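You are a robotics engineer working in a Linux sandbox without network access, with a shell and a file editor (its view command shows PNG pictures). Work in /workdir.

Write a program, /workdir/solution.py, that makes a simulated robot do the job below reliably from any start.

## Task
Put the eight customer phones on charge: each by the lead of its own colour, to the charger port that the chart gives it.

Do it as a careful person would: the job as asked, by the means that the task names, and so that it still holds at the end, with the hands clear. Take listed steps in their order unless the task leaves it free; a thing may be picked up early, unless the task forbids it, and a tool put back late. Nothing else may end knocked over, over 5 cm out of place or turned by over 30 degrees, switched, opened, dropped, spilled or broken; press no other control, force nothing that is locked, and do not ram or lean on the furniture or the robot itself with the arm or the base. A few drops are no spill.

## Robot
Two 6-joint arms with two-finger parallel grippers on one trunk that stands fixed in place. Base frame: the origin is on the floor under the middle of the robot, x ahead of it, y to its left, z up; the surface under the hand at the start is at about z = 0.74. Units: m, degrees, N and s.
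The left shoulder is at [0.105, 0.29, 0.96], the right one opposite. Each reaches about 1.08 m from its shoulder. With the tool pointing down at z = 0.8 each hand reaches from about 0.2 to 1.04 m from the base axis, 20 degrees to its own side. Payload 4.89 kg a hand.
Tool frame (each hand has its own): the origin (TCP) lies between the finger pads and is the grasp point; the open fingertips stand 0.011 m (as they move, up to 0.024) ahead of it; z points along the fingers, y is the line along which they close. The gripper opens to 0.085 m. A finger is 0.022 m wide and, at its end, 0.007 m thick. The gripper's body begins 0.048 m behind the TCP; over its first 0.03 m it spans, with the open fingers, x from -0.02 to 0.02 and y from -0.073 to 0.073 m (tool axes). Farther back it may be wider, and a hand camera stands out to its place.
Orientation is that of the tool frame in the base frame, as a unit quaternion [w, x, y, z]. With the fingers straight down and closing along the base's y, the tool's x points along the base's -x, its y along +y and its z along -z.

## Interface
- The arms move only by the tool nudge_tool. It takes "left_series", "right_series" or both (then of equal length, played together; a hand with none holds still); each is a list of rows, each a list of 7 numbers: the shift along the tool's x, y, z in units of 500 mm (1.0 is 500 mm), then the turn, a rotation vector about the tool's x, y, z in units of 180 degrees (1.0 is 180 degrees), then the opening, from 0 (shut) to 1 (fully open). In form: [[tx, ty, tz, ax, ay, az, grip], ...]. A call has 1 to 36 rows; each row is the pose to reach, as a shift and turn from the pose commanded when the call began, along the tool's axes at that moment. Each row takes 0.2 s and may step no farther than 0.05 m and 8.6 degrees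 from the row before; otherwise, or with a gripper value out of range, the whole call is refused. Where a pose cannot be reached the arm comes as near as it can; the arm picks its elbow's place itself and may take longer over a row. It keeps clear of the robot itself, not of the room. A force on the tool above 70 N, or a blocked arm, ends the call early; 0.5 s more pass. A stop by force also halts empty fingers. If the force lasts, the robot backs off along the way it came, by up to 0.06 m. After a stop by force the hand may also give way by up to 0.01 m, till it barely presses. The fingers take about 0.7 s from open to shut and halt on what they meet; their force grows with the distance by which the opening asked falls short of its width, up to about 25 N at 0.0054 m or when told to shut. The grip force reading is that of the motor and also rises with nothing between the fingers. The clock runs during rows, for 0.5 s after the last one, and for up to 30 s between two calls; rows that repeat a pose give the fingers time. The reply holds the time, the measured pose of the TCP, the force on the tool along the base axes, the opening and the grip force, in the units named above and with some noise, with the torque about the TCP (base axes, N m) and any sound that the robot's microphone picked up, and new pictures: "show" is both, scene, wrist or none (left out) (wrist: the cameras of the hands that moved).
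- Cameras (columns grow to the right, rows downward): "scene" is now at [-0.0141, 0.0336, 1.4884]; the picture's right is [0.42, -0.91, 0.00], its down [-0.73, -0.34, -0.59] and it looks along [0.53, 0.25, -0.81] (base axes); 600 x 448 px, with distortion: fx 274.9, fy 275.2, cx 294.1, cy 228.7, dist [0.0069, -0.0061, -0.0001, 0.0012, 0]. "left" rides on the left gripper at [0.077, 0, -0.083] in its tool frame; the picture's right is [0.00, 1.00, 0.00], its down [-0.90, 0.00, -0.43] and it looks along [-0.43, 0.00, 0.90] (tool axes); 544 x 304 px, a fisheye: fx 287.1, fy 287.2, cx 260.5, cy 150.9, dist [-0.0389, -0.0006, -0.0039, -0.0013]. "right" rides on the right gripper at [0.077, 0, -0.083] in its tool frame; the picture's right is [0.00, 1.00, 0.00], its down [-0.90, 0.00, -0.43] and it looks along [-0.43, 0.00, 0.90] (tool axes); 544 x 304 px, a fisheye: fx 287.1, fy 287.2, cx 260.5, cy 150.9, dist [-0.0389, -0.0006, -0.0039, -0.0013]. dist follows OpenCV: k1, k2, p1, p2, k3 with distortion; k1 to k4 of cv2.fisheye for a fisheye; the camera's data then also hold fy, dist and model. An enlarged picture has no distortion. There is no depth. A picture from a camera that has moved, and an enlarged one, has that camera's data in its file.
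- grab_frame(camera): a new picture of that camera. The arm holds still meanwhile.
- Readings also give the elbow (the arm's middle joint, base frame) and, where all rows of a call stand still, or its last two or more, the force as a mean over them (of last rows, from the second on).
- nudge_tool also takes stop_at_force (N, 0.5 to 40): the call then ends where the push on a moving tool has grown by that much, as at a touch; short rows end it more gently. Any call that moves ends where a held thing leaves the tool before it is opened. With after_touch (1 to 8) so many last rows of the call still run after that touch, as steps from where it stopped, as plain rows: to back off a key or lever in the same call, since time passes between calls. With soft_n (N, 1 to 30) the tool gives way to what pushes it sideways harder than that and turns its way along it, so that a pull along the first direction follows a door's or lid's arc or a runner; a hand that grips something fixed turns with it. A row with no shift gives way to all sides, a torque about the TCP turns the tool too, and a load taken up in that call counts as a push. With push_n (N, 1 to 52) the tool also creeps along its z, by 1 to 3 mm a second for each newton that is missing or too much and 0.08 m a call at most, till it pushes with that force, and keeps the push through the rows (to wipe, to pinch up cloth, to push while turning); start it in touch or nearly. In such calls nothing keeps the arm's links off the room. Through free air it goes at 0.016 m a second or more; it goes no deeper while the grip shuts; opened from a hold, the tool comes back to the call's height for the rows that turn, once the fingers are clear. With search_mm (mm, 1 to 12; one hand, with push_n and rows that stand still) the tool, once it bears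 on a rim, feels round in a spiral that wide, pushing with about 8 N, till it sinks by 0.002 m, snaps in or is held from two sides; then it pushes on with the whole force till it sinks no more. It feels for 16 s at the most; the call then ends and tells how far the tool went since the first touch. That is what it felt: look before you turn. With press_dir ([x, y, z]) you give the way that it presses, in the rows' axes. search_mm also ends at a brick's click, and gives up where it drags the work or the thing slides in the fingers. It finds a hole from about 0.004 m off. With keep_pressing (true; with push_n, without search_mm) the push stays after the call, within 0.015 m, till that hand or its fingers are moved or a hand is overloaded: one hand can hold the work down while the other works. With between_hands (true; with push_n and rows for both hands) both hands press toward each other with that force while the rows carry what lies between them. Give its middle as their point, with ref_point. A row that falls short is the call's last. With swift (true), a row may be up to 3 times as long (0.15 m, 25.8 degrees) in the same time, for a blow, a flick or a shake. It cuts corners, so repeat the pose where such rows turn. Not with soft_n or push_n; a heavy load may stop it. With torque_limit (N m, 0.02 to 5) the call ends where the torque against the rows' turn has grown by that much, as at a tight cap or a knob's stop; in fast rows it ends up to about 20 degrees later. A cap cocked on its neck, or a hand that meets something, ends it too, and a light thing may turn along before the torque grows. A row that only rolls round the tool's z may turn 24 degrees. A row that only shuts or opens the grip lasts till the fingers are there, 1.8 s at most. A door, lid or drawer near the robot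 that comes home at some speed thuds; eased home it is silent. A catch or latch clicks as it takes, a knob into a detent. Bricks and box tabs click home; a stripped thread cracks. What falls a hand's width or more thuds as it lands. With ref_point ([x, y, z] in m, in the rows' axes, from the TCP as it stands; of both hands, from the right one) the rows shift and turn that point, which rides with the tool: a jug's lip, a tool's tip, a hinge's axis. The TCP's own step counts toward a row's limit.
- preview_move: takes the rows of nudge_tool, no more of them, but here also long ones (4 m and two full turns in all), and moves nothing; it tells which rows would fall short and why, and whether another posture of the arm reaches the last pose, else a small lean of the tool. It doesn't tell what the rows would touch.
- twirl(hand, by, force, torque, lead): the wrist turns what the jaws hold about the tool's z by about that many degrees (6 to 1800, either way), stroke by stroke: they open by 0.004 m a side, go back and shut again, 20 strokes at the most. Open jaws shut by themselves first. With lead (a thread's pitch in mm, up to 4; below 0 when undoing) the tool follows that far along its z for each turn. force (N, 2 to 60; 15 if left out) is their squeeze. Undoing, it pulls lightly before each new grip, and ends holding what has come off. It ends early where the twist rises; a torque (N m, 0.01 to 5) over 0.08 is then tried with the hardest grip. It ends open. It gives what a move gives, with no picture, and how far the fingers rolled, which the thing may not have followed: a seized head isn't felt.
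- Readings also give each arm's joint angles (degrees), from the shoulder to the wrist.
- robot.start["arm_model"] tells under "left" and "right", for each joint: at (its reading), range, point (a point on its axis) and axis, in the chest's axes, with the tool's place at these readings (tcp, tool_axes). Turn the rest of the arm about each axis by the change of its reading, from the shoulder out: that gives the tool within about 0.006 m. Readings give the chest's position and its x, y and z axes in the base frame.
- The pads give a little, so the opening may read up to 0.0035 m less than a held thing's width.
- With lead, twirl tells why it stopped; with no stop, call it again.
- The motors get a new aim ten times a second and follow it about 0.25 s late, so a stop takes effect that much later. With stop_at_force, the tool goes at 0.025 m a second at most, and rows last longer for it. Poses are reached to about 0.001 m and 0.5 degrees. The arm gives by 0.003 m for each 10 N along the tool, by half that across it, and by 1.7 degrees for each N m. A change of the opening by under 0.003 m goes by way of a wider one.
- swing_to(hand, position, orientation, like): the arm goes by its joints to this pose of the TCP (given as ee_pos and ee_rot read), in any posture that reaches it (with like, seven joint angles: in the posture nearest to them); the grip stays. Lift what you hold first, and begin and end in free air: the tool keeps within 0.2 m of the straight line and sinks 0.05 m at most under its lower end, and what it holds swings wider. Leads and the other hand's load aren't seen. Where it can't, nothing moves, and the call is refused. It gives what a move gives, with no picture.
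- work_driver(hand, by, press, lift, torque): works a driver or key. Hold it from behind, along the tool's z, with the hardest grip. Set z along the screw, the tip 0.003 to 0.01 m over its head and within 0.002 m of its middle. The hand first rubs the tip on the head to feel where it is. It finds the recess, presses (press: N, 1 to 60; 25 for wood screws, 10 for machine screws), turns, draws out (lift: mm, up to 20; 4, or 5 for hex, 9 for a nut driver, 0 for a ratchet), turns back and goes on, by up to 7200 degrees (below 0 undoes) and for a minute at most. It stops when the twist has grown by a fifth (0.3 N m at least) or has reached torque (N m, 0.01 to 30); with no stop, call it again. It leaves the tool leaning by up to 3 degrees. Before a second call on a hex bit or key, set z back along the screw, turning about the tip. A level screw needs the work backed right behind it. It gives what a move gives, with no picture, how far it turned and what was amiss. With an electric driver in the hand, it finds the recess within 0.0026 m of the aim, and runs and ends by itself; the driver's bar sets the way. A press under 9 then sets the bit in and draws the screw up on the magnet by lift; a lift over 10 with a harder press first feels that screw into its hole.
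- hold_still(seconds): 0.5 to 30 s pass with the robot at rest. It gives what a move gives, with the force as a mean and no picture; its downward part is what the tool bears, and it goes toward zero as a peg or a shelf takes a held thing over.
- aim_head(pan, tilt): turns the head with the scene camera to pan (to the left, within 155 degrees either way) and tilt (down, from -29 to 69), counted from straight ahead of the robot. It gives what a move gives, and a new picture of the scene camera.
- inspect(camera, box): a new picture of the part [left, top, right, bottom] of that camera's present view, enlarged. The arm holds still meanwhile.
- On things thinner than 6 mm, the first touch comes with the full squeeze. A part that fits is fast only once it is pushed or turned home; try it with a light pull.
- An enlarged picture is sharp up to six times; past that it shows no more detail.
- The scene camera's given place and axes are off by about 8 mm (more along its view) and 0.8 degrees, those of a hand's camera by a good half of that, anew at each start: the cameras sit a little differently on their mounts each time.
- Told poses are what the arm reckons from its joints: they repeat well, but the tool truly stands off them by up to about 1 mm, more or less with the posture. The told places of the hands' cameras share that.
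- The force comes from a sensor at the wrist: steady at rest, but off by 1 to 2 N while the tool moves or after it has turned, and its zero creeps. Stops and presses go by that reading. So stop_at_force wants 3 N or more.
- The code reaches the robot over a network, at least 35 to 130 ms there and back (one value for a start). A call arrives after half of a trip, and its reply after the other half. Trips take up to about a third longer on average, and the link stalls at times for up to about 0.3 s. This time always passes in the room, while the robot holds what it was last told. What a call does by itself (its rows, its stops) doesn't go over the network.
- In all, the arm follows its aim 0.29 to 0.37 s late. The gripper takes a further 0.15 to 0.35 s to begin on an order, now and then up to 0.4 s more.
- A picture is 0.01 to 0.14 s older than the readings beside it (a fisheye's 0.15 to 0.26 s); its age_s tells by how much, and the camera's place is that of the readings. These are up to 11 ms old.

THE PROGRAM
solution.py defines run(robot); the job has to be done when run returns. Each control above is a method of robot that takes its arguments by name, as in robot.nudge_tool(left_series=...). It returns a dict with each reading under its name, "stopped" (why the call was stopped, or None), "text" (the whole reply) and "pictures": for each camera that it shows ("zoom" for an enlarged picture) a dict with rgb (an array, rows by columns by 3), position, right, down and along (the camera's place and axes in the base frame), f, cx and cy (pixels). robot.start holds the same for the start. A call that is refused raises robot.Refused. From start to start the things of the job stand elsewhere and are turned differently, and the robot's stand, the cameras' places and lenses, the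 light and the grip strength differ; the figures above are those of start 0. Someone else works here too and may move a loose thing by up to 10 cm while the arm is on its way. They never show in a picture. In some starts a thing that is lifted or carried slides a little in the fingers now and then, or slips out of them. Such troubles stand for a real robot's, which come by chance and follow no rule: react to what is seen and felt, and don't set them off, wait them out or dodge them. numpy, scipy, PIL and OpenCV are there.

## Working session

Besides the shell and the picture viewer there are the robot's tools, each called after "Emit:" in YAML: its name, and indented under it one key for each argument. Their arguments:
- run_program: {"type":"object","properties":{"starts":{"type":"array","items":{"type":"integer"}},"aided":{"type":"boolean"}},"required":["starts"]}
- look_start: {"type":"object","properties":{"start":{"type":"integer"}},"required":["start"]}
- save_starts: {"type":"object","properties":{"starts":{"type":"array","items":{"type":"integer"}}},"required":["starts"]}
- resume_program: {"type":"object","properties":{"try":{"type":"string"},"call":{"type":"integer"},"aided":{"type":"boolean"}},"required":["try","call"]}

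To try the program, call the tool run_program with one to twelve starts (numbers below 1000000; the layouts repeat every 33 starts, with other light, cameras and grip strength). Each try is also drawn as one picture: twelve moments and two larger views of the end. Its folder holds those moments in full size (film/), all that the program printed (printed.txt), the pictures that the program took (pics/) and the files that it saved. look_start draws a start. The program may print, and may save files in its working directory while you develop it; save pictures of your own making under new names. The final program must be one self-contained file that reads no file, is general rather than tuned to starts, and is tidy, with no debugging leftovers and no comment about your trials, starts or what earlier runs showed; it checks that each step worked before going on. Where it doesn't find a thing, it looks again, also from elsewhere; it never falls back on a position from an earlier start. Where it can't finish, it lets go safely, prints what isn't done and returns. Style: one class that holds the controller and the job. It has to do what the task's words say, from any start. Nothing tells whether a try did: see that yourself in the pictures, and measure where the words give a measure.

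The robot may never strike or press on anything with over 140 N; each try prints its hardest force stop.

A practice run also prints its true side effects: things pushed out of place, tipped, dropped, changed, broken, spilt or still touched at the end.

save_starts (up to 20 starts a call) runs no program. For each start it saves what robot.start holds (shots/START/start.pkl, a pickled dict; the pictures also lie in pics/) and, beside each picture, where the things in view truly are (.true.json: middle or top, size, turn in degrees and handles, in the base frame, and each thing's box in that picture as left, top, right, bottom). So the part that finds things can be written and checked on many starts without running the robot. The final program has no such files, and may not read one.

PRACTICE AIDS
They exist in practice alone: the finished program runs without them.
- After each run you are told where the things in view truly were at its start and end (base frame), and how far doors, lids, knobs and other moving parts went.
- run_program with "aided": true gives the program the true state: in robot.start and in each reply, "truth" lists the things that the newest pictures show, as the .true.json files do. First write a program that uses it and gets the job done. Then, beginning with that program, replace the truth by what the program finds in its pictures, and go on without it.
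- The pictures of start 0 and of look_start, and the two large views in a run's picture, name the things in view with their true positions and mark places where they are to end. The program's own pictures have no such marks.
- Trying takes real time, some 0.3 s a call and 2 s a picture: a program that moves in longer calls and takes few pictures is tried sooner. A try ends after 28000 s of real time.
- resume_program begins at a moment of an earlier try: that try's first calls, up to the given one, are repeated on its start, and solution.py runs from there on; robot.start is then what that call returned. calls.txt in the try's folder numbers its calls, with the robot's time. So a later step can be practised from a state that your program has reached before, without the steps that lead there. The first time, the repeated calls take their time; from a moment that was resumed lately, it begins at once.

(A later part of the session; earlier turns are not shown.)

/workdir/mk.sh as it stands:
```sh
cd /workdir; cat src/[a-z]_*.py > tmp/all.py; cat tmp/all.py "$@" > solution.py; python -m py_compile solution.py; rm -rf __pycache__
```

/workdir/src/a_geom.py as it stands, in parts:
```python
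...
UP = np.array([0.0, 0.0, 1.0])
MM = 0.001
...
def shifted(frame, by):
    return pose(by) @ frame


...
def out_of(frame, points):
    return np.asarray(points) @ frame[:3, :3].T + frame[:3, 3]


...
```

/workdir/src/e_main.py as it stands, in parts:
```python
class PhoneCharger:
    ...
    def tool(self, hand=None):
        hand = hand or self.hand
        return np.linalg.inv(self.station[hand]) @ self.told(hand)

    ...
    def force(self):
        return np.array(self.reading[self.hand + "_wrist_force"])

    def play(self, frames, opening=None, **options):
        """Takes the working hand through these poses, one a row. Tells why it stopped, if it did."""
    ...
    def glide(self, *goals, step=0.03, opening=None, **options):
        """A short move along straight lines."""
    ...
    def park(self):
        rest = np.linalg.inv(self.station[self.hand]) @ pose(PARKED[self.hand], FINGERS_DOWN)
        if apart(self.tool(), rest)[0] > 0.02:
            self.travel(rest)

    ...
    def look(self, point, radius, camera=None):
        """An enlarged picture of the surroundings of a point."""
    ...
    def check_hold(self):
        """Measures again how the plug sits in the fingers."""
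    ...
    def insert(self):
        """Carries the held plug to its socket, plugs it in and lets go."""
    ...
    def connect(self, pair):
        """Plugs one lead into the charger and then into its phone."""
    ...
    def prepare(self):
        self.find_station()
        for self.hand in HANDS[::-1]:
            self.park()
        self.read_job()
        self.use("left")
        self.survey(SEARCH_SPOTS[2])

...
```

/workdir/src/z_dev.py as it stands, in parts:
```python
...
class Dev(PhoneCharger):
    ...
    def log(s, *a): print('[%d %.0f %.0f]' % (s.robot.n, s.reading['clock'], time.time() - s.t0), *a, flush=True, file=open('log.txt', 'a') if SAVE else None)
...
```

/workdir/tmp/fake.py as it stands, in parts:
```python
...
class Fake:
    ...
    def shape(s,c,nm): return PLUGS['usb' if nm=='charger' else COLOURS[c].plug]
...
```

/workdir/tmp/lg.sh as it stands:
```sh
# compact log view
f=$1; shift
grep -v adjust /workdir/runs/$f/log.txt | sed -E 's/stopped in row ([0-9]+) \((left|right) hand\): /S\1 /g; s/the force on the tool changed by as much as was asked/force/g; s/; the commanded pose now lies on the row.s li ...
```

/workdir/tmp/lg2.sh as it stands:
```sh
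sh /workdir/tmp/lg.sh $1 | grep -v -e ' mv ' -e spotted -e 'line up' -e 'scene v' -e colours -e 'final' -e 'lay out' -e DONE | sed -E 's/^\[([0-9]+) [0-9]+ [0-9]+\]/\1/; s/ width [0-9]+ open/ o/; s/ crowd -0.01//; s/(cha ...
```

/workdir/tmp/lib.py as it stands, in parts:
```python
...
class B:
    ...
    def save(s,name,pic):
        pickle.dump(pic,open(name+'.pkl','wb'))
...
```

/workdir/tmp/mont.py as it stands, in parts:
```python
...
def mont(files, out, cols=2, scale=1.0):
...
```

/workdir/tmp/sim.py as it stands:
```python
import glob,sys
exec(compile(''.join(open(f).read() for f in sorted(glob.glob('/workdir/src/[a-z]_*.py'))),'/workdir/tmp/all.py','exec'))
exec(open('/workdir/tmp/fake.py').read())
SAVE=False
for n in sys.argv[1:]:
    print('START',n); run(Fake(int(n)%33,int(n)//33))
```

```bash
cd /workdir; python tmp/sim.py 7 > tmp/o.txt; grep -e END -e TROUBLE -e FAILED -e Error tmp/o.txt | cut -c1-200; cp tmp/main.py tmp/main_full.py; cat > tmp/main.py <<'EOF'
LIMIT = 650
import json
_push = Dev.push_home
def push(s, seat):
    end = s.held.end
    if end.name == 'phone':
        held, tip = s.held.held, end.shape.tip[-1, 0]; home = seat @ np.linalg.inv(held)
        v = s.look(end.socket, 0.025); s.log('socket', end.colour, 'v%d' % v.n)
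        if not getattr(end, 'poked', 0):
            end.poked = 1
            f = shifted(home, (tip + 0.012) * UP); s.glide(f, f, step=0.015); v = s.look(end.socket + 0.006 * UP, 0.025); s.log('socket', end.colour, 'v%d' % v.n)
            if end.colour != 'blue':
                up = shifted(home, (tip + 2.5 * MM) * UP); s.glide(up, up, step=0.01); f0 = s.force(); res = []
                for i, y in enumerate(np.arange(-3, 4) * 0.8):
                    for x in (np.arange(-3, 4) * 0.8)[::1 if i % 2 else -1]:
                        if np.hypot(x, y) > 2.6: continue
                        new = shifted(home, [x * MM, y * MM, tip + 2.5 * MM]); down = shifted(new, -5 * MM * UP)
                        s.play([up, new, new, shifted(new, -2.5 * MM * UP), down, down]); up = new
                        d = (out_of(s.tool() @ held, [tip, 0, 0]) - end.socket) * 1000; res.append([x, y, *d, *(s.force() - f0), 'snap' in s.reading['text']])
                        if res[-1][-1]: break
                    if res[-1][-1]: break
                np.save('pokes_%s.npy' % end.colour, np.array(res, float))
                if res[-1][-1]: s.glide(home, step=0.002, stop_at_force=12); return True
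                s.glide(up, f, f, step=0.01); v = s.look(end.socket + 0.006 * UP, 0.025); s.log('socket', end.colour, 'v%d' % v.n); s.check_hold()
    return _push(s, seat)
Dev.push_home = push
def main(job):
    job.prepare()
    for end in job.ends[:6:2]: job.connect((end, end.other))
    job.park(); v = job.look(np.array([0.05, 0, 0.1]), 0.2, 'scene'); job.log('final scene v%d' % v.n)
EOF
sh mk.sh tmp/main.py
```

```text
[414 707 46] END seated 16 pics 102 real 46 UNPLUG:rech UNPLUG:rech lay:blph lay:puph
```

Emit:
run_program:
  starts: [7,14,27,1]

```text
start 7: the program ran to its end; ended at 565 s after 318 calls; force stops 0; side effects: none; picture: runs/011_start7/film.png
truly, at the start (base frame, m): red lead middle [0.931, 0.501, 0.742]; red charger plug middle [0.867, 0.426, 0.744], turned -35.0 degrees; red phone plug middle [0.899, 0.404, 0.744], turned 63.0 degrees; blue lead middle [0.78, 0.582, 0.742]; blue charger plug middle [0.789, 0.482, 0.744], turned 16.0 degrees; blue phone plug middle [0.826, 0.492, 0.744], turned 104.0 degrees; yellow lead middle [0.579, 0.526, 0.742]; yellow charger plug middle [0.545, 0.431, 0.744], turned -9.0 degrees; yellow phone plug middle [0.582, 0.424, 0.745], turned -51.0 degrees; green lead middle [0.447, 0.461, 0.742]; green charger plug middle [0.463, 0.362, 0.744], turned 20.0 degrees; green phone plug middle [0.498, 0.375, 0.744], turned 113.0 degrees; white lead middle [0.556, 0.071, 0.742]; white charger plug middle [0.54, 0.171, 0.744], turned -1.0 degrees; white phone plug middle [0.578, 0.17, 0.744], turned 80.0 degrees; orange lead middle [0.654, -0.028, 0.742]
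truly, at the end (base frame, m): red lead middle [0.705, 0.436, 0.862]; red charger plug middle [0.629, 0.378, 0.814], turned -89.0 degrees; red phone plug middle [0.737, 0.423, 0.894], turned -89.0 degrees; blue lead middle [0.712, 0.352, 0.883]; blue charger plug middle [0.628, 0.409, 0.814], turned -90.0 degrees; blue phone plug middle [0.736, 0.389, 0.898], turned -92.0 degrees; yellow lead middle [0.674, 0.354, 0.866]; yellow charger plug middle [0.628, 0.319, 0.814], turned -90.0 degrees; yellow phone plug middle [0.738, 0.355, 0.873], turned -57.0 degrees; green lead middle [0.446, 0.461, 0.742]; green charger plug middle [0.463, 0.362, 0.744], turned 20.0 degrees; green phone plug middle [0.479, 0.37, 0.744], turned 80.0 degrees; white lead middle [0.556, 0.071, 0.742]; white charger plug middle [0.54, 0.171, 0.744], turned -1.0 degrees; white phone plug middle [0.578, 0.17, 0.744], turned 80.0 degrees; orange lead middle [0.654, -0.028, 0.742]
The blue lead: it has shifted in the fingers.
The blue lead: the arm did not arrive (stopped in row 14 (left hand): the held thing left the tool; the commanded pose is now the measured one).
END seated 6 pics 68 real 1296 lay:blph UNPLUG:blch

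start 14: the program ran to its end; ended at 399 s after 241 calls; force stops 0; side effects: none; picture: runs/011_start14/film.png
truly, at the start (base frame, m): red lead middle [0.804, 0.453, 0.742]; red charger plug middle [0.752, 0.367, 0.744], turned -20.0 degrees; red phone plug middle [0.787, 0.354, 0.744], turned 71.0 degrees; blue lead middle [0.626, 0.468, 0.742]; blue charger plug middle [0.636, 0.367, 0.744], turned 16.0 degrees; blue phone plug middle [0.672, 0.378, 0.744], turned 104.0 degrees; yellow lead middle [0.513, 0.484, 0.742]; yellow charger plug middle [0.556, 0.392, 0.744], turned 36.0 degrees; yellow phone plug middle [0.587, 0.414, 0.745], turned -6.0 degrees; green lead middle [0.396, 0.513, 0.742]; green charger plug middle [0.44, 0.422, 0.744], turned 37.0 degrees; green phone plug middle [0.47, 0.445, 0.744], turned 130.0 degrees; white lead middle [0.397, -0.006, 0.742]; white charger plug middle [0.41, 0.094, 0.744], turned -18.0 degrees; white phone plug middle [0.446, 0.082, 0.744], turned 63.0 degrees; orange lead middle [0.584, -0.121, 0.742]
truly, at the end (base frame, m): red lead middle [0.596, 0.337, 0.872]; red charger plug middle [0.528, 0.279, 0.814], turned -91.0 degrees; red phone plug middle [0.634, 0.325, 0.894], turned 91.0 degrees; blue lead middle [0.61, 0.351, 0.886]; blue charger plug middle [0.528, 0.311, 0.815], turned -90.0 degrees; blue phone plug middle [0.638, 0.289, 0.897], turned -92.0 degrees; yellow lead middle [0.612, 0.238, 0.854]; yellow charger plug middle [0.528, 0.219, 0.814], turned -90.0 degrees; yellow phone plug middle [0.638, 0.256, 0.873], turned -32.0 degrees; green lead middle [0.396, 0.514, 0.742]; green charger plug middle [0.44, 0.422, 0.744], turned 37.0 degrees; green phone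 plug middle [0.469, 0.445, 0.744], turned 138.0 degrees; white lead middle [0.397, -0.006, 0.742]; white charger plug middle [0.41, 0.094, 0.744], turned -18.0 degrees; white phone plug middle [0.446, 0.082, 0.744], turned 63.0 degrees; orange lead middle [0.584, -0.121, 0.742]
END seated 6 pics 54 real 910 lay:blph

start 27: the program ran to its end; ended at 453 s after 262 calls; force stops 0; side effects: none; picture: runs/011_start27/film.png
truly, at the start (base frame, m): red lead middle [0.82, 0.531, 0.743]; red charger plug middle [0.814, 0.43, 0.744], turned 6.0 degrees; red phone plug middle [0.846, 0.436, 0.744], turned 36.0 degrees; blue lead middle [0.781, 0.536, 0.743]; blue charger plug middle [0.735, 0.447, 0.744], turned -19.0 degrees; blue phone plug middle [0.764, 0.439, 0.744], turned -109.0 degrees; yellow lead middle [0.671, 0.541, 0.742]; yellow charger plug middle [0.631, 0.448, 0.744], turned -13.0 degrees; yellow phone plug middle [0.668, 0.439, 0.745], turned -55.0 degrees; green lead middle [0.482, 0.56, 0.742]; green charger plug middle [0.458, 0.462, 0.744], turned -3.0 degrees; green phone plug middle [0.496, 0.461, 0.744], turned 90.0 degrees; white lead middle [0.437, 0.054, 0.742]; white charger plug middle [0.399, 0.148, 0.744], turned 11.0 degrees; white phone plug middle [0.436, 0.155, 0.744], turned 93.0 degrees; orange lead middle [0.572, -0.05, 0.742]
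truly, at the end (base frame, m): red lead middle [0.67, 0.362, 0.884]; red charger plug middle [0.578, 0.329, 0.814], turned -90.0 degrees; red phone plug middle [0.688, 0.373, 0.893], turned 92.0 degrees; blue lead middle [0.63, 0.34, 0.875]; blue charger plug middle [0.578, 0.359, 0.813], turned 90.0 degrees; blue phone plug middle [0.688, 0.339, 0.897], turned -92.0 degrees; yellow lead middle [0.614, 0.301, 0.865]; yellow charger plug middle [0.578, 0.269, 0.814], turned -90.0 degrees; yellow phone plug middle [0.688, 0.305, 0.873], turned 177.0 degrees; green lead middle [0.479, 0.561, 0.742]; green charger plug middle [0.458, 0.462, 0.744], turned -4.0 degrees; green phone plug middle [0.499, 0.462, 0.744], turned 104.0 degrees; white lead middle [0.437, 0.054, 0.742]; white charger plug middle [0.399, 0.148, 0.744], turned 11.0 degrees; white phone plug middle [0.436, 0.155, 0.744], turned 93.0 degrees; orange lead middle [0.572, -0.05, 0.742]
The blue lead: a finger came down on something.
The blue lead: a finger came down on something.
END seated 6 pics 64 real 1046 lay:blph

start 1: the program ran to its end; ended at 570 s after 303 calls; force stops 0; side effects: none; picture: runs/011_start1/film.png
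truly, at the start (base frame, m): red lead middle [0.861, 0.414, 0.742]; blue lead middle [0.814, 0.544, 0.742]; blue charger plug middle [0.775, 0.45, 0.744], turned -12.0 degrees; blue phone plug middle [0.812, 0.443, 0.744], turned 141.0 degrees; yellow lead middle [0.66, 0.552, 0.742]; yellow charger plug middle [0.683, 0.453, 0.744], turned 24.0 degrees; yellow phone plug middle [0.718, 0.468, 0.745], turned -18.0 degrees; green lead middle [0.531, 0.452, 0.742]; green charger plug middle [0.554, 0.354, 0.744], turned 24.0 degrees; green phone plug middle [0.588, 0.369, 0.744], turned 117.0 degrees; white lead middle [0.522, 0.094, 0.742]; white charger plug middle [0.557, 0.188, 0.744], turned -31.0 degrees; white phone plug middle [0.589, 0.169, 0.744], turned 50.0 degrees; orange lead middle [0.658, -0.074, 0.742]; orange charger plug middle [0.64, 0.025, 0.744], turned -1.0 degrees; orange phone plug middle [0.678, 0.026, 0.745], turned -19.0 degrees
truly, at the end (base frame, m): red lead middle [0.77, 0.321, 0.887]; red charger plug middle [0.678, 0.329, 0.814], turned -91.0 degrees; red phone plug middle [0.788, 0.373, 0.893], turned -89.0 degrees; blue lead middle [0.723, 0.353, 0.873]; blue charger plug middle [0.678, 0.359, 0.814], turned -89.0 degrees; blue phone plug middle [0.787, 0.34, 0.897], turned -87.0 degrees; yellow lead middle [0.71, 0.315, 0.883]; yellow charger plug middle [0.678, 0.27, 0.815], turned -90.0 degrees; yellow phone plug middle [0.787, 0.305, 0.873], turned -24.0 degrees; green lead middle [0.532, 0.451, 0.742]; green charger plug middle [0.556, 0.351, 0.744], turned 24.0 degrees; green phone plug middle [0.588, 0.369, 0.744], turned 109.0 degrees; white lead middle [0.522, 0.094, 0.742]; white charger plug middle [0.557, 0.188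, 0.744], turned -31.0 degrees; white phone plug middle [0.589, 0.169, 0.744], turned 50.0 degrees; orange lead middle [0.658, -0.074, 0.742]
The red lead: it has shifted in the fingers.
The blue lead: it has shifted in the fingers.
END seated 6 pics 62 real 1379 lay:reph MISS:reph lay:reph
```

```bash
cd /workdir; cat > tmp/t6.py <<'EOF'
import numpy as np,glob,cv2,sys
sys.path.insert(0,'tmp'); from mont import mont
ims=[]
for p in sorted(glob.glob('runs/011_*/pokes_*.npy'),key=lambda p:p.split('_')[-1]):
    a=np.load(p); im=np.full((300,300,3),255,np.uint8); cv2.line(im,(150,0),(150,300),(200,200,200)); cv2.line(im,(0,150),(300,150),(200,200,200))
    for r in a:
        c=(int(150+r[2]*42),int(150-r[3]*42)); cv2.putText(im,'%.0f'%r[7],(c[0]-5,c[1]+4),0,.45,(0,150,0) if r[7]<1.5 else (0,0,200),1)
    cv2.putText(im,p[14:-4],(3,12),0,.45,(0,0,0),1); ims.append(im)
    print(p,len(a),'z',np.percentile(a[:,4],[0,25,50,75,100]).round(1),'xy err',(a[:,2:4]-a[:,:2]).mean(0).round(2),(a[:,2:4]-a[:,:2]).std(0).round(2),a[-1,-1])
mont(ims,'tmp/a.png',4,1)
EOF
python tmp/t6.py; for s in 7 14 27 1; do sh tmp/lg2.sh 011_start$s; done
```

```text
runs/011_start7/pokes_red.npy 37 z [-4.1 -2.7 -2.4 -2.1 -0.8] xy err [ 0.01 -0.01] [0.31 0.46] 0.0
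runs/011_start1/pokes_red.npy 37 z [-2.7 -2.5 -2.2 -1.8 -0.6] xy err [ 0.04 -0.07] [0.91 0.27] 0.0
runs/011_start14/pokes_red.npy 24 z [-7.8 -2.6 -2.3 -0.7 -0.2] xy err [-0.06  0.07] [0.61 0.37] 1.0
runs/011_start27/pokes_red.npy 6 z [-7.  -0.9 -0.8 -0.6 -0.1] xy err [0.   0.06] [0.28 0.31] 1.0
runs/011_start7/pokes_yellow.npy 37 z [-3.4 -3.  -2.5 -2.2  0.4] xy err [ 0.01 -0.11] [0.42 0.34] 0.0
runs/011_start1/pokes_yellow.npy 37 z [-3.6 -2.8 -2.5 -2.3 -0.7] xy err [ 0.01 -0.  ] [0.32 0.46] 0.0
runs/011_start14/pokes_yellow.npy 37 z [-3.1 -2.8 -2.7 -2.3  0.5] xy err [0.04 0.03] [0.5  0.41] 0.0
runs/011_start27/pokes_yellow.npy 37 z [-4.  -2.5 -2.3 -2.2  0. ] xy err [ 0.25 -0.1 ] [0.29 0.28] 0.0

14 calibrated left (628 303 740 | 0.0 0.0 0.4) (-2.0 -5.0 4.3 | 0.3 0.3 -0.1) ; survey [-0.19 0. 0. ] 8
16 ===== red ; survey [-0.09 0.21 0. ] 9 ; survey [0.19 0.21 0. ] 10
24 m12 (233 110 4.0 | -125 -0 1) 0.90 ; GRIP d0 s85 x-1 o 31 crowd 0.00 flaw 0.6 skew 1 sw 0 cost 7.7
37 m14 (-200 -217 4.0 | -89 8 -0) 0.90
39 m15 (-200 -217 4.0 | -89 9 -0) 0.90 ; GRIP d1 s42 x-1 o 31 crowd 0.00 flaw 0.0 skew -0 sw 0 cost 0.2 ; landing 210
46 hold v16 (0.2 0.1 -0.0 | 0.8 -0.3 -0.6) 0.94 0.94 n1 ; PUSH True calls 2 (0.6 -0.1 -0.1 | 0.1 -0.5 -0.2) ; survey [-0.16 -0.02 0. ] 17
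56 m19 (-137 -72 3.2 | -161 25 7) 0.82 ; GRIP d1 s42 x1 o 27 crowd 0.00 flaw 0.0 skew 7 sw 0 cost 0.3
62 hold v20 (-0.2 -0.5 0.2 | -0.4 -0.4 -0.1) 0.93 0.93 n1
63 socket red v21
65 socket red v22
105 socket red v23
106 hold v24 (-0.2 0.0 -0.1 | -0.3 1.1 0.0) 0.87 0.87 n1 ; PUSH True calls 2 (-1.9 -0.0 -0.1 | 0.1 0.5 0.2)
110 ===== blue
114 m26 (166 166 4.2 | -64 -0 0) 0.87 ; GRIP d0 s85 x1 o 31 crowd 0.00 flaw 0.4 skew 0 sw 0 cost 8.3
127 m28 (-211 -138 3.4 | -76 8 -1) 0.94 ; GRIP d1 s42 x1 o 31 crowd 0.00 flaw 0.0 skew -1 sw 0 cost 0.6 ; landing 220
133 hold v29 (-0.4 0.4 1.4 | -0.9 -1.7 0.9) 0.95 0.95 n1 ; PUSH True calls 3 (0.6 0.2 -0.1 | 0.1 1.5 -0.1) ; survey [-0.15 -0.02 0. ] 30
144 m32 (-91 -15 5.2 | -122 0 45) 0.91 ; GRIP d0 s90 x1 o 25 crowd 0.00 flaw 0.4 skew 45 sw 0 cost 7.7 ; survey [-0.2 0.01 0. ] 33
158 m35 (-188 17 4.8 | -154 0 37) 0.94 ; GRIP d1 s58 x1 o 26 crowd 0.00 flaw 0.6 skew 37 sw 0 cost 2.9
161 TROUBLE it has shifted in the fingers ; survey [-0.17 0.03 0. ] 36
169 m38 (-187 17 4.4 | -154 0 40) 0.95 ; GRIP d1 s50 x1 o 26 crowd 0.00 flaw 1.0 skew 40 sw 0 cost 3.8
175 hold v39 (-0.5 -0.2 0.5 | 14 -1.0 1.8) 0.82 0.88 n21
176 TROUBLE the arm did not arrive (S14 the held thing left the tool) ; survey [0.13 0.07 0. ] 40 ; survey [0.25 0. 0. ] 41 ; survey [0.19 0.21 0. ] 42
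189 m44 (132 166 3.6 | -122 12 -2) 0.00 ; GRIP None ; survey [-0.09 0.21 0. ] 45 ; survey [-0.19 0. 0. ] 46 ; survey [-0.26 0.24 0. ] 47
195 UNPLUG
208 m49 (-253 -23 3.9 | -93 14 -0) 0.94 ; GRIP d1 s42 x1 o 31 crowd 0.00 flaw 0.0 skew -0 sw 0 cost 0.5 ; landing 220
214 hold v50 (-0.4 0.0 0.2 | 0.2 -2.2 0.4) 0.96 0.96 n1 ; PUSH True calls 3 (0.7 -0.2 0.2 | -0.3 1.2 -0.2) ; survey [-0.15 -0.02 0. ] 51
225 m53 (-103 9.8 4.9 | -67 0 137) 0.79 ; GRIP d1 s42 x1 o 25 crowd 0.00 flaw 0.5 skew 137 sw 0 cost 1.7
231 hold v54 (-0.3 -0.0 -0.1 | -0.2 0.4 0.6) 0.84 0.84 n21
232 socket blue v55
234 socket blue v56 ; PUSH True calls 4 (-0.1 1.1 -3.8 | -0.9 -1.5 -2.1)
240 ===== yellow
244 m58 (-84 115 4.4 | -95 0 0) 0.93 ; GRIP d1 s65 x1 o 31 crowd 0.00 flaw 0.1 skew 0 sw 0 cost 1.4 ; landing 190
250 hold v59 (-0.1 0.3 -1.1 | -0.1 2.0 0.7) 0.81 0.87 n21 ; PUSH True calls 3 (0.8 -0.5 -0.4 | 0.1 1.6 0.2) ; survey [-0.19 -0.02 0. ] 60
261 m62 (-228 -87 4.4 | -161 2 2) 0.95 ; GRIP d1 s42 x1 o 24 crowd 0.00 flaw 0.2 skew 2 sw 0 cost 0.3
267 hold v63 (-0.3 -0.6 0.3 | 0.0 -0.5 -0.4) 0.89 0.89 n1
269 socket yellow v64
271 socket yellow v65
311 socket yellow v66
312 hold v67 (0.6 0.3 -0.2 | -0.0 1.1 -0.2) 0.81 0.84 n21 ; PUSH True calls 2 (0.3 -0.1 -0.1 | 0.1 0.5 0.2)
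318 END seated 6 pics 68 real 1296 lay:blph UNPLUG:blch

14 calibrated left (528 203 740 | 0.0 0.0 -0.0) (1.0 -0.7 -2.6 | -0.9 0.4 0.6) ; survey [-0.19 0. 0. ] 8
16 ===== red ; survey [-0.09 0.21 0. ] 9 ; survey [0.19 0.21 0. ] 10
24 m12 (220 152 4.8 | -110 1 -0) 0.91 ; GRIP d0 s85 x1 o 31 crowd 0.00 flaw 0.0 skew -0 sw 0 cost 7.1
37 m14 (-224 -96 3.8 | -104 7 0) 0.95
39 m15 (-224 -96 3.8 | -104 7 0) 0.95 ; GRIP d1 s42 x1 o 31 crowd 0.00 flaw 0.0 skew 0 sw 0 cost 0.3 ; landing 190
45 hold v16 (-0.5 1.0 0.6 | -2.2 -2.0 0.7) 0.83 0.91 n5 ; PUSH True calls 3 (0.0 0.2 0.3 | -0.3 1.6 0.3) ; survey [-0.19 0.04 0. ] 17
56 m19 (-159 -32 5.3 | -135 0 43) 0.91 ; GRIP d1 s42 x1 o 25 crowd 0.00 flaw 0.1 skew 43 sw 0 cost 0.8
62 hold v20 (0.4 -0.6 -1.5 | 1.2 -1.0 -0.0) 0.81 0.92 n9
63 socket red v21
65 socket red v22
93 ===== blue ; GRIP None
97 m24 (110 154 4.7 | -64 0 -0) 0.88 ; GRIP None ; survey [0.11 0.23 0. ] 25 ; GRIP None
103 m27 (146 163 5.4 | -73 -0 0) 0.91 ; GRIP d0 s85 x-1 o 27 crowd 0.00 flaw 0.0 skew 0 sw 0 cost 10 ; survey [-0.15 0.12 0. ] 28
117 m30 (-239 189 4.5 | 142 0 -1) 0.92 ; GRIP d1 s42 x1 o 31 crowd 0.00 flaw 0.0 skew -1 sw 0 cost 0.6 ; landing 190
123 hold v31 (-0.1 0.2 0.0 | 0.7 -1.3 -1.3) 0.82 0.82 n21 ; PUSH True calls 2 (-1.2 -0.4 0.2 | 0.2 -0.1 0.1) ; survey [-0.19 0.07 0. ] 32
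133 m34 (-122 112 7.6 | 126 32 -61) 0.78
135 m35 (-122 112 6.9 | 126 32 -62) 0.86 ; GRIP d1 s42 x1 o 25 crowd 0.00 flaw 0.0 skew -50 sw 0 cost 1.4
141 hold v36 (0.3 0.5 0.4 | 0.0 0.1 -0.9) 0.94 0.94 n1
142 socket blue v37
144 socket blue v38 ; PUSH True calls 2 (-2.7 0.9 -0.3 | -0.3 -0.1 -0.1)
148 ===== yellow
152 m40 (64 199 2.6 | -54 4 79) 0.53 ; GRIP None
156 m42 (32 180 4.7 | -49 0 -1) 0.90 ; GRIP d0 s85 x-1 o 31 crowd 0.00 flaw 0.0 skew -1 sw 0 cost 7.8
168 m44 (-175 -54 4.2 | -88 8 -0) 0.91 ; GRIP d1 s35 x-1 o 31 crowd 0.00 flaw 0.0 skew -0 sw 0 cost 0.5 ; landing 190
174 hold v45 (2.0 -0.1 0.0 | 0.1 -0.4 1.1) 0.83 0.84 n21 ; PUSH True calls 3 (0.8 -0.8 -0.1 | -0.4 1.1 0.2) ; survey [-0.19 -0.02 0. ] 46
185 m48 (-145 -22 5.3 | -148 -0 153) 0.95 ; GRIP d1 s58 x1 o 24 crowd 0.00 flaw 0.0 skew 153 sw 0 cost 2.7
191 hold v49 (-0.9 -0.4 -0.6 | -0.5 0.1 -0.4) 0.87 0.87 n1
192 socket yellow v50
194 socket yellow v51
234 socket yellow v52
235 hold v53 (0.0 -0.0 0.0 | 0.0 0.0 0.0) 0.55 0.67 n21 ; PUSH True calls 2 (-0.7 0.6 -0.4 | -0.2 -0.2 -0.6)
241 END seated 6 pics 54 real 910 lay:blph

14 calibrated left (577 254 740 | 0.0 0.0 -0.2) (2.3 -1.1 -2.4 | -0.2 0.2 0.4) ; survey [-0.19 0. 0. ] 8
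16 ===== red ; survey [-0.09 0.21 0. ] 9 ; survey [0.19 0.21 0. ] 10
24 m12 (236 164 4.8 | -84 -0 -0) 0.90 ; GRIP d0 s85 x1 o 31 crowd 0.00 flaw 0.0 skew -0 sw 0 cost 7.1
37 m14 (-115 -56 3.5 | -96 11 -1) 0.90 ; GRIP d1 s42 x1 o 31 crowd 0.00 flaw 0.0 skew -1 sw 0 cost 0.4 ; landing 190
43 hold v15 (0.6 -0.1 0.9 | -0.3 -2.5 -0.2) 0.95 0.95 n1 ; PUSH True calls 3 (0.5 -0.2 -0.2 | -0.2 1.3 -0.2) ; survey [-0.19 0.04 0. ] 16
54 m18 (-173 66 5.6 | -166 1 44) 0.89 ; GRIP d1 s50 x1 o 25 crowd 0.00 flaw 0.0 skew 44 sw 0 cost 1.1
60 hold v19 (0.2 -1.7 -0.1 | 9.7 -1.2 0.4) 0.82 0.94 n8
61 socket red v20
63 socket red v21
73 ===== blue
78 m23 (151 202 7.0 | -16 -1 102) 0.55 ; GRIP None
82 m25 (144 198 6.3 | -150 40 -86) 0.00 ; GRIP None ; survey [0.19 0.24 0. ] 26
88 m28 (150 201 4.1 | -18 6 -1) 0.90
90 m29 (150 201 4.0 | -18 6 -0) 0.90 ; GRIP d0 s118 x-1 o 24 crowd 0.01 flaw 1.5 skew -0 sw 15 cost 10
92 TROUBLE a finger came down on something ; survey [0.15 0.2 0. ] 30
99 m32 (150 201 4.6 | -18 6 -1) 0.91
101 m33 (150 201 4.5 | -18 6 -2) 0.92 ; GRIP d0 s108 x-1 o 24 crowd 0.02 flaw 1.5 skew -2 sw 15 cost 10
103 TROUBLE a finger came down on something ; survey [0.15 0.2 0. ] 34
110 m36 (150 201 4.5 | -18 5 -1) 0.89
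112 m37 (150 201 4.3 | -18 6 -2) 0.89 ; GRIP d0 s118 x-1 o 24 crowd 0.02 flaw 1.5 skew -2 sw 15 cost 10 ; survey [-0.21 0.17 0. ] 38
127 m40 (-207 233 4.0 | 68 1 1) 0.92 ; GRIP d0 s85 x-1 o 31 crowd 0.00 flaw 0.2 skew 1 sw 0 cost 7.4
139 m42 (-180 195 3.7 | 76 1 0) 0.96 ; GRIP d1 s42 x-1 o 31 crowd 0.00 flaw 0.6 skew 0 sw 0 cost 1.1 ; landing 190
145 hold v43 (1.1 0.1 0.9 | -0.7 -1.6 -0.2) 0.75 0.76 n21 ; PUSH True calls 3 (2.6 0.2 -0.2 | 0.1 1.3 -0.1) ; survey [-0.19 0.07 0. ] 44
156 m46 (-163 66 4.1 | 176 -1 -14) 0.97
158 m47 (-163 66 4.2 | 176 -1 -14) 0.97 ; GRIP d1 s58 x1 o 27 crowd 0.00 flaw 1.4 skew -14 sw 0 cost 3.6
164 hold v48 (-0.7 -0.2 -0.7 | -0.6 1.8 0.0) 0.87 0.87 n1
165 socket blue v49
167 socket blue v50 ; PUSH True calls 2 (-0.5 0.2 0.2 | 0.2 0.1 0.3)
171 ===== yellow
175 m52 (50 181 4.5 | -93 -0 -0) 0.94 ; GRIP d0 s85 x1 o 31 crowd 0.00 flaw 0.1 skew -0 sw 0 cost 9.1
188 m54 (-235 0.7 4.1 | -88 11 -0) 0.90 ; GRIP d1 s30 x1 o 31 crowd 0.00 flaw 0.0 skew -0 sw 0 cost 0.7 ; landing 190
194 hold v55 (0.5 0.0 0.5 | -0.6 -4.1 -0.0) 0.92 0.92 n1 ; PUSH True calls 3 (0.5 0.1 -0.3 | 0.0 0.9 -0.0) ; survey [-0.19 -0.02 0. ] 56
205 m58 (-173 -40 4.5 | -165 7 60) 0.95 ; GRIP d1 s42 x1 o 24 crowd 0.00 flaw 0.0 skew 60 sw 0 cost 0.2
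211 hold v59 (-0.7 -0.3 0.2 | -0.1 -0.4 0.6) 0.87 0.87 n1
213 socket yellow v60
215 socket yellow v61
255 socket yellow v62
256 hold v63 (0.0 0.0 0.0 | -0.0 -0.0 -0.0) 0.65 0.71 n21 ; PUSH True calls 2 (-0.0 0.2 -0.0 | 0.3 -0.0 -0.0)
262 END seated 6 pics 64 real 1046 lay:blph

14 calibrated left (678 255 741 | 0.0 0.0 0.2) (5.3 6.4 2.9 | 0.2 -0.0 0.1) ; survey [-0.19 0. 0. ] 8
16 ===== red ; survey [-0.09 0.21 0. ] 9 ; survey [0.19 0.21 0. ] 10
24 m12 (213 48 3.7 | -61 0 1) 0.93 ; GRIP d0 s85 x-1 o 31 crowd 0.00 flaw 0.8 skew 1 sw 0 cost 8.5
37 m14 (-232 -72 2.6 | -82 8 -1) 0.95 ; GRIP d1 s42 x1 o 31 crowd 0.00 flaw 0.0 skew -1 sw 0 cost 0.4 ; landing 190
43 hold v15 (-0.2 -0.5 -0.0 | 0.4 -1.4 0.5) 0.94 0.94 n1 ; PUSH True calls 3 (1.2 0.3 -0.2 | -0.3 1.2 -0.4) ; survey [-0.19 0.04 0. ] 16
54 m18 (-154 55 4.5 | -165 0 42) 0.95 ; GRIP d0 s85 x1 o 26 crowd 0.00 flaw 1.0 skew 42 sw 0 cost 8.1 ; survey [-0.21 0.03 0. ] 19
68 m21 (-207 27 4.5 | -161 -0 27) 0.94 ; GRIP d1 s42 x1 o 27 crowd 0.00 flaw 3.1 skew 27 sw 0 cost 3.5
74 hold v22 (0.4 -0.5 0.2 | -0.3 -0.1 -0.5) 0.95 0.95 n1
75 socket red v23
77 socket red v24
117 socket red v25
118 hold v26 (0.0 0.0 0.0 | 31 0.0 0.0) 0.63 0.66 n21 ; PUSH False calls 4 (-5.6 -6.7 -0.4 | 1.7 -0.2 0.4)
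124 hold v27 (-0.7 0.0 0.1 | -0.7 -0.8 0.8) 0.82 0.82 n21
124 TROUBLE it has shifted in the fingers ; survey [-0.2 -0.01 0. ] 28
135 m30 (-190 -4.9 5.4 | -105 -2 75) 0.80 ; GRIP d1 s42 x1 o 23 crowd 0.00 flaw 3.1 skew 79 sw 0 cost 5.7
141 hold v31 (-0.6 0.0 1.5 | 7.1 0.4 -1.2) 0.52 0.83 n21
142 socket red v32 ; PUSH True calls 3 (0.2 0.3 -0.3 | -0.0 -0.1 -1.3)
147 ===== blue
151 m34 (96 182 3.5 | -98 1 -1) 0.92 ; GRIP d0 s85 x-1 o 31 crowd 0.00 flaw 0.7 skew -1 sw 0 cost 8.6
164 m36 (-188 26 3.2 | -62 13 -1) 0.84
166 m37 (-188 26 2.6 | -62 12 -1) 0.79
166 m37 (-186 27 4.6 | -57 15 9) 0.39 ; GRIP d1 s42 x1 o 31 crowd 0.00 flaw 0.0 skew -1 sw 0 cost 0.4 ; landing 190
172 hold v38 (-0.1 -1.3 0.7 | -0.6 -3.1 0.1) 0.71 0.93 n8
172 TROUBLE it has shifted in the fingers
181 m40 (-240 -29 3.1 | -106 20 0) 0.94
183 m41 (-240 -29 3.1 | -106 20 0) 0.93 ; GRIP d1 s42 x1 o 31 crowd 0.00 flaw 0.0 skew 0 sw 0 cost 0.4 ; landing 190
189 hold v42 (-0.5 -0.3 -0.8 | 0.4 -0.7 1.1) 0.78 0.92 n5 ; PUSH True calls 3 (1.0 0.1 -0.1 | 0.3 0.9 -0.1) ; survey [-0.19 0.07 0. ] 43
200 m45 (-188 78 3.8 | -158 3 41) 0.92 ; GRIP d1 s35 x1 o 26 crowd 0.00 flaw 1.0 skew 41 sw 0 cost 3.8
206 hold v46 (0.9 -1.8 -0.2 | 0.5 0.7 1.1) 0.42 0.79 n21
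207 socket blue v47
209 socket blue v48 ; PUSH True calls 4 (0.2 -2.4 -3.6 | 1.4 3.2 -6.8)
215 ===== yellow
219 m50 (10 189 3.6 | -65 1 1) 0.95 ; GRIP d0 s85 x-1 o 31 crowd 0.00 flaw 0.6 skew 1 sw 0 cost 8.3
231 m52 (-177 -30 2.9 | -76 6 1) 0.97 ; GRIP d1 s42 x1 o 31 crowd 0.00 flaw 0.0 skew 1 sw 0 cost 0.3 ; landing 190
237 hold v53 (1.1 -0.3 -0.1 | 0.7 -2.7 1.3) 0.95 0.95 n1 ; PUSH True calls 2 (-0.7 0.2 0.3 | 0.3 0.1 0.1) ; survey [-0.19 -0.02 0. ] 54
247 m56 (-166 -29 3.9 | -149 -3 50) 0.95 ; GRIP d1 s42 x1 o 23 crowd 0.00 flaw 1.7 skew 50 sw 0 cost 5.4
253 hold v57 (-0.3 -1.8 -0.7 | 1.1 1.4 -0.4) 0.77 0.91 n8
254 socket yellow v58
256 socket yellow v59
296 socket yellow v60
297 hold v61 (-0.2 -0.3 0.0 | 1.4 -0.2 -0.5) 0.83 0.83 n21 ; PUSH True calls 2 (0.6 0.0 -0.1 | -0.4 0.0 -0.4)
303 END seated 6 pics 62 real 1379 lay:reph MISS:reph lay:reph
```

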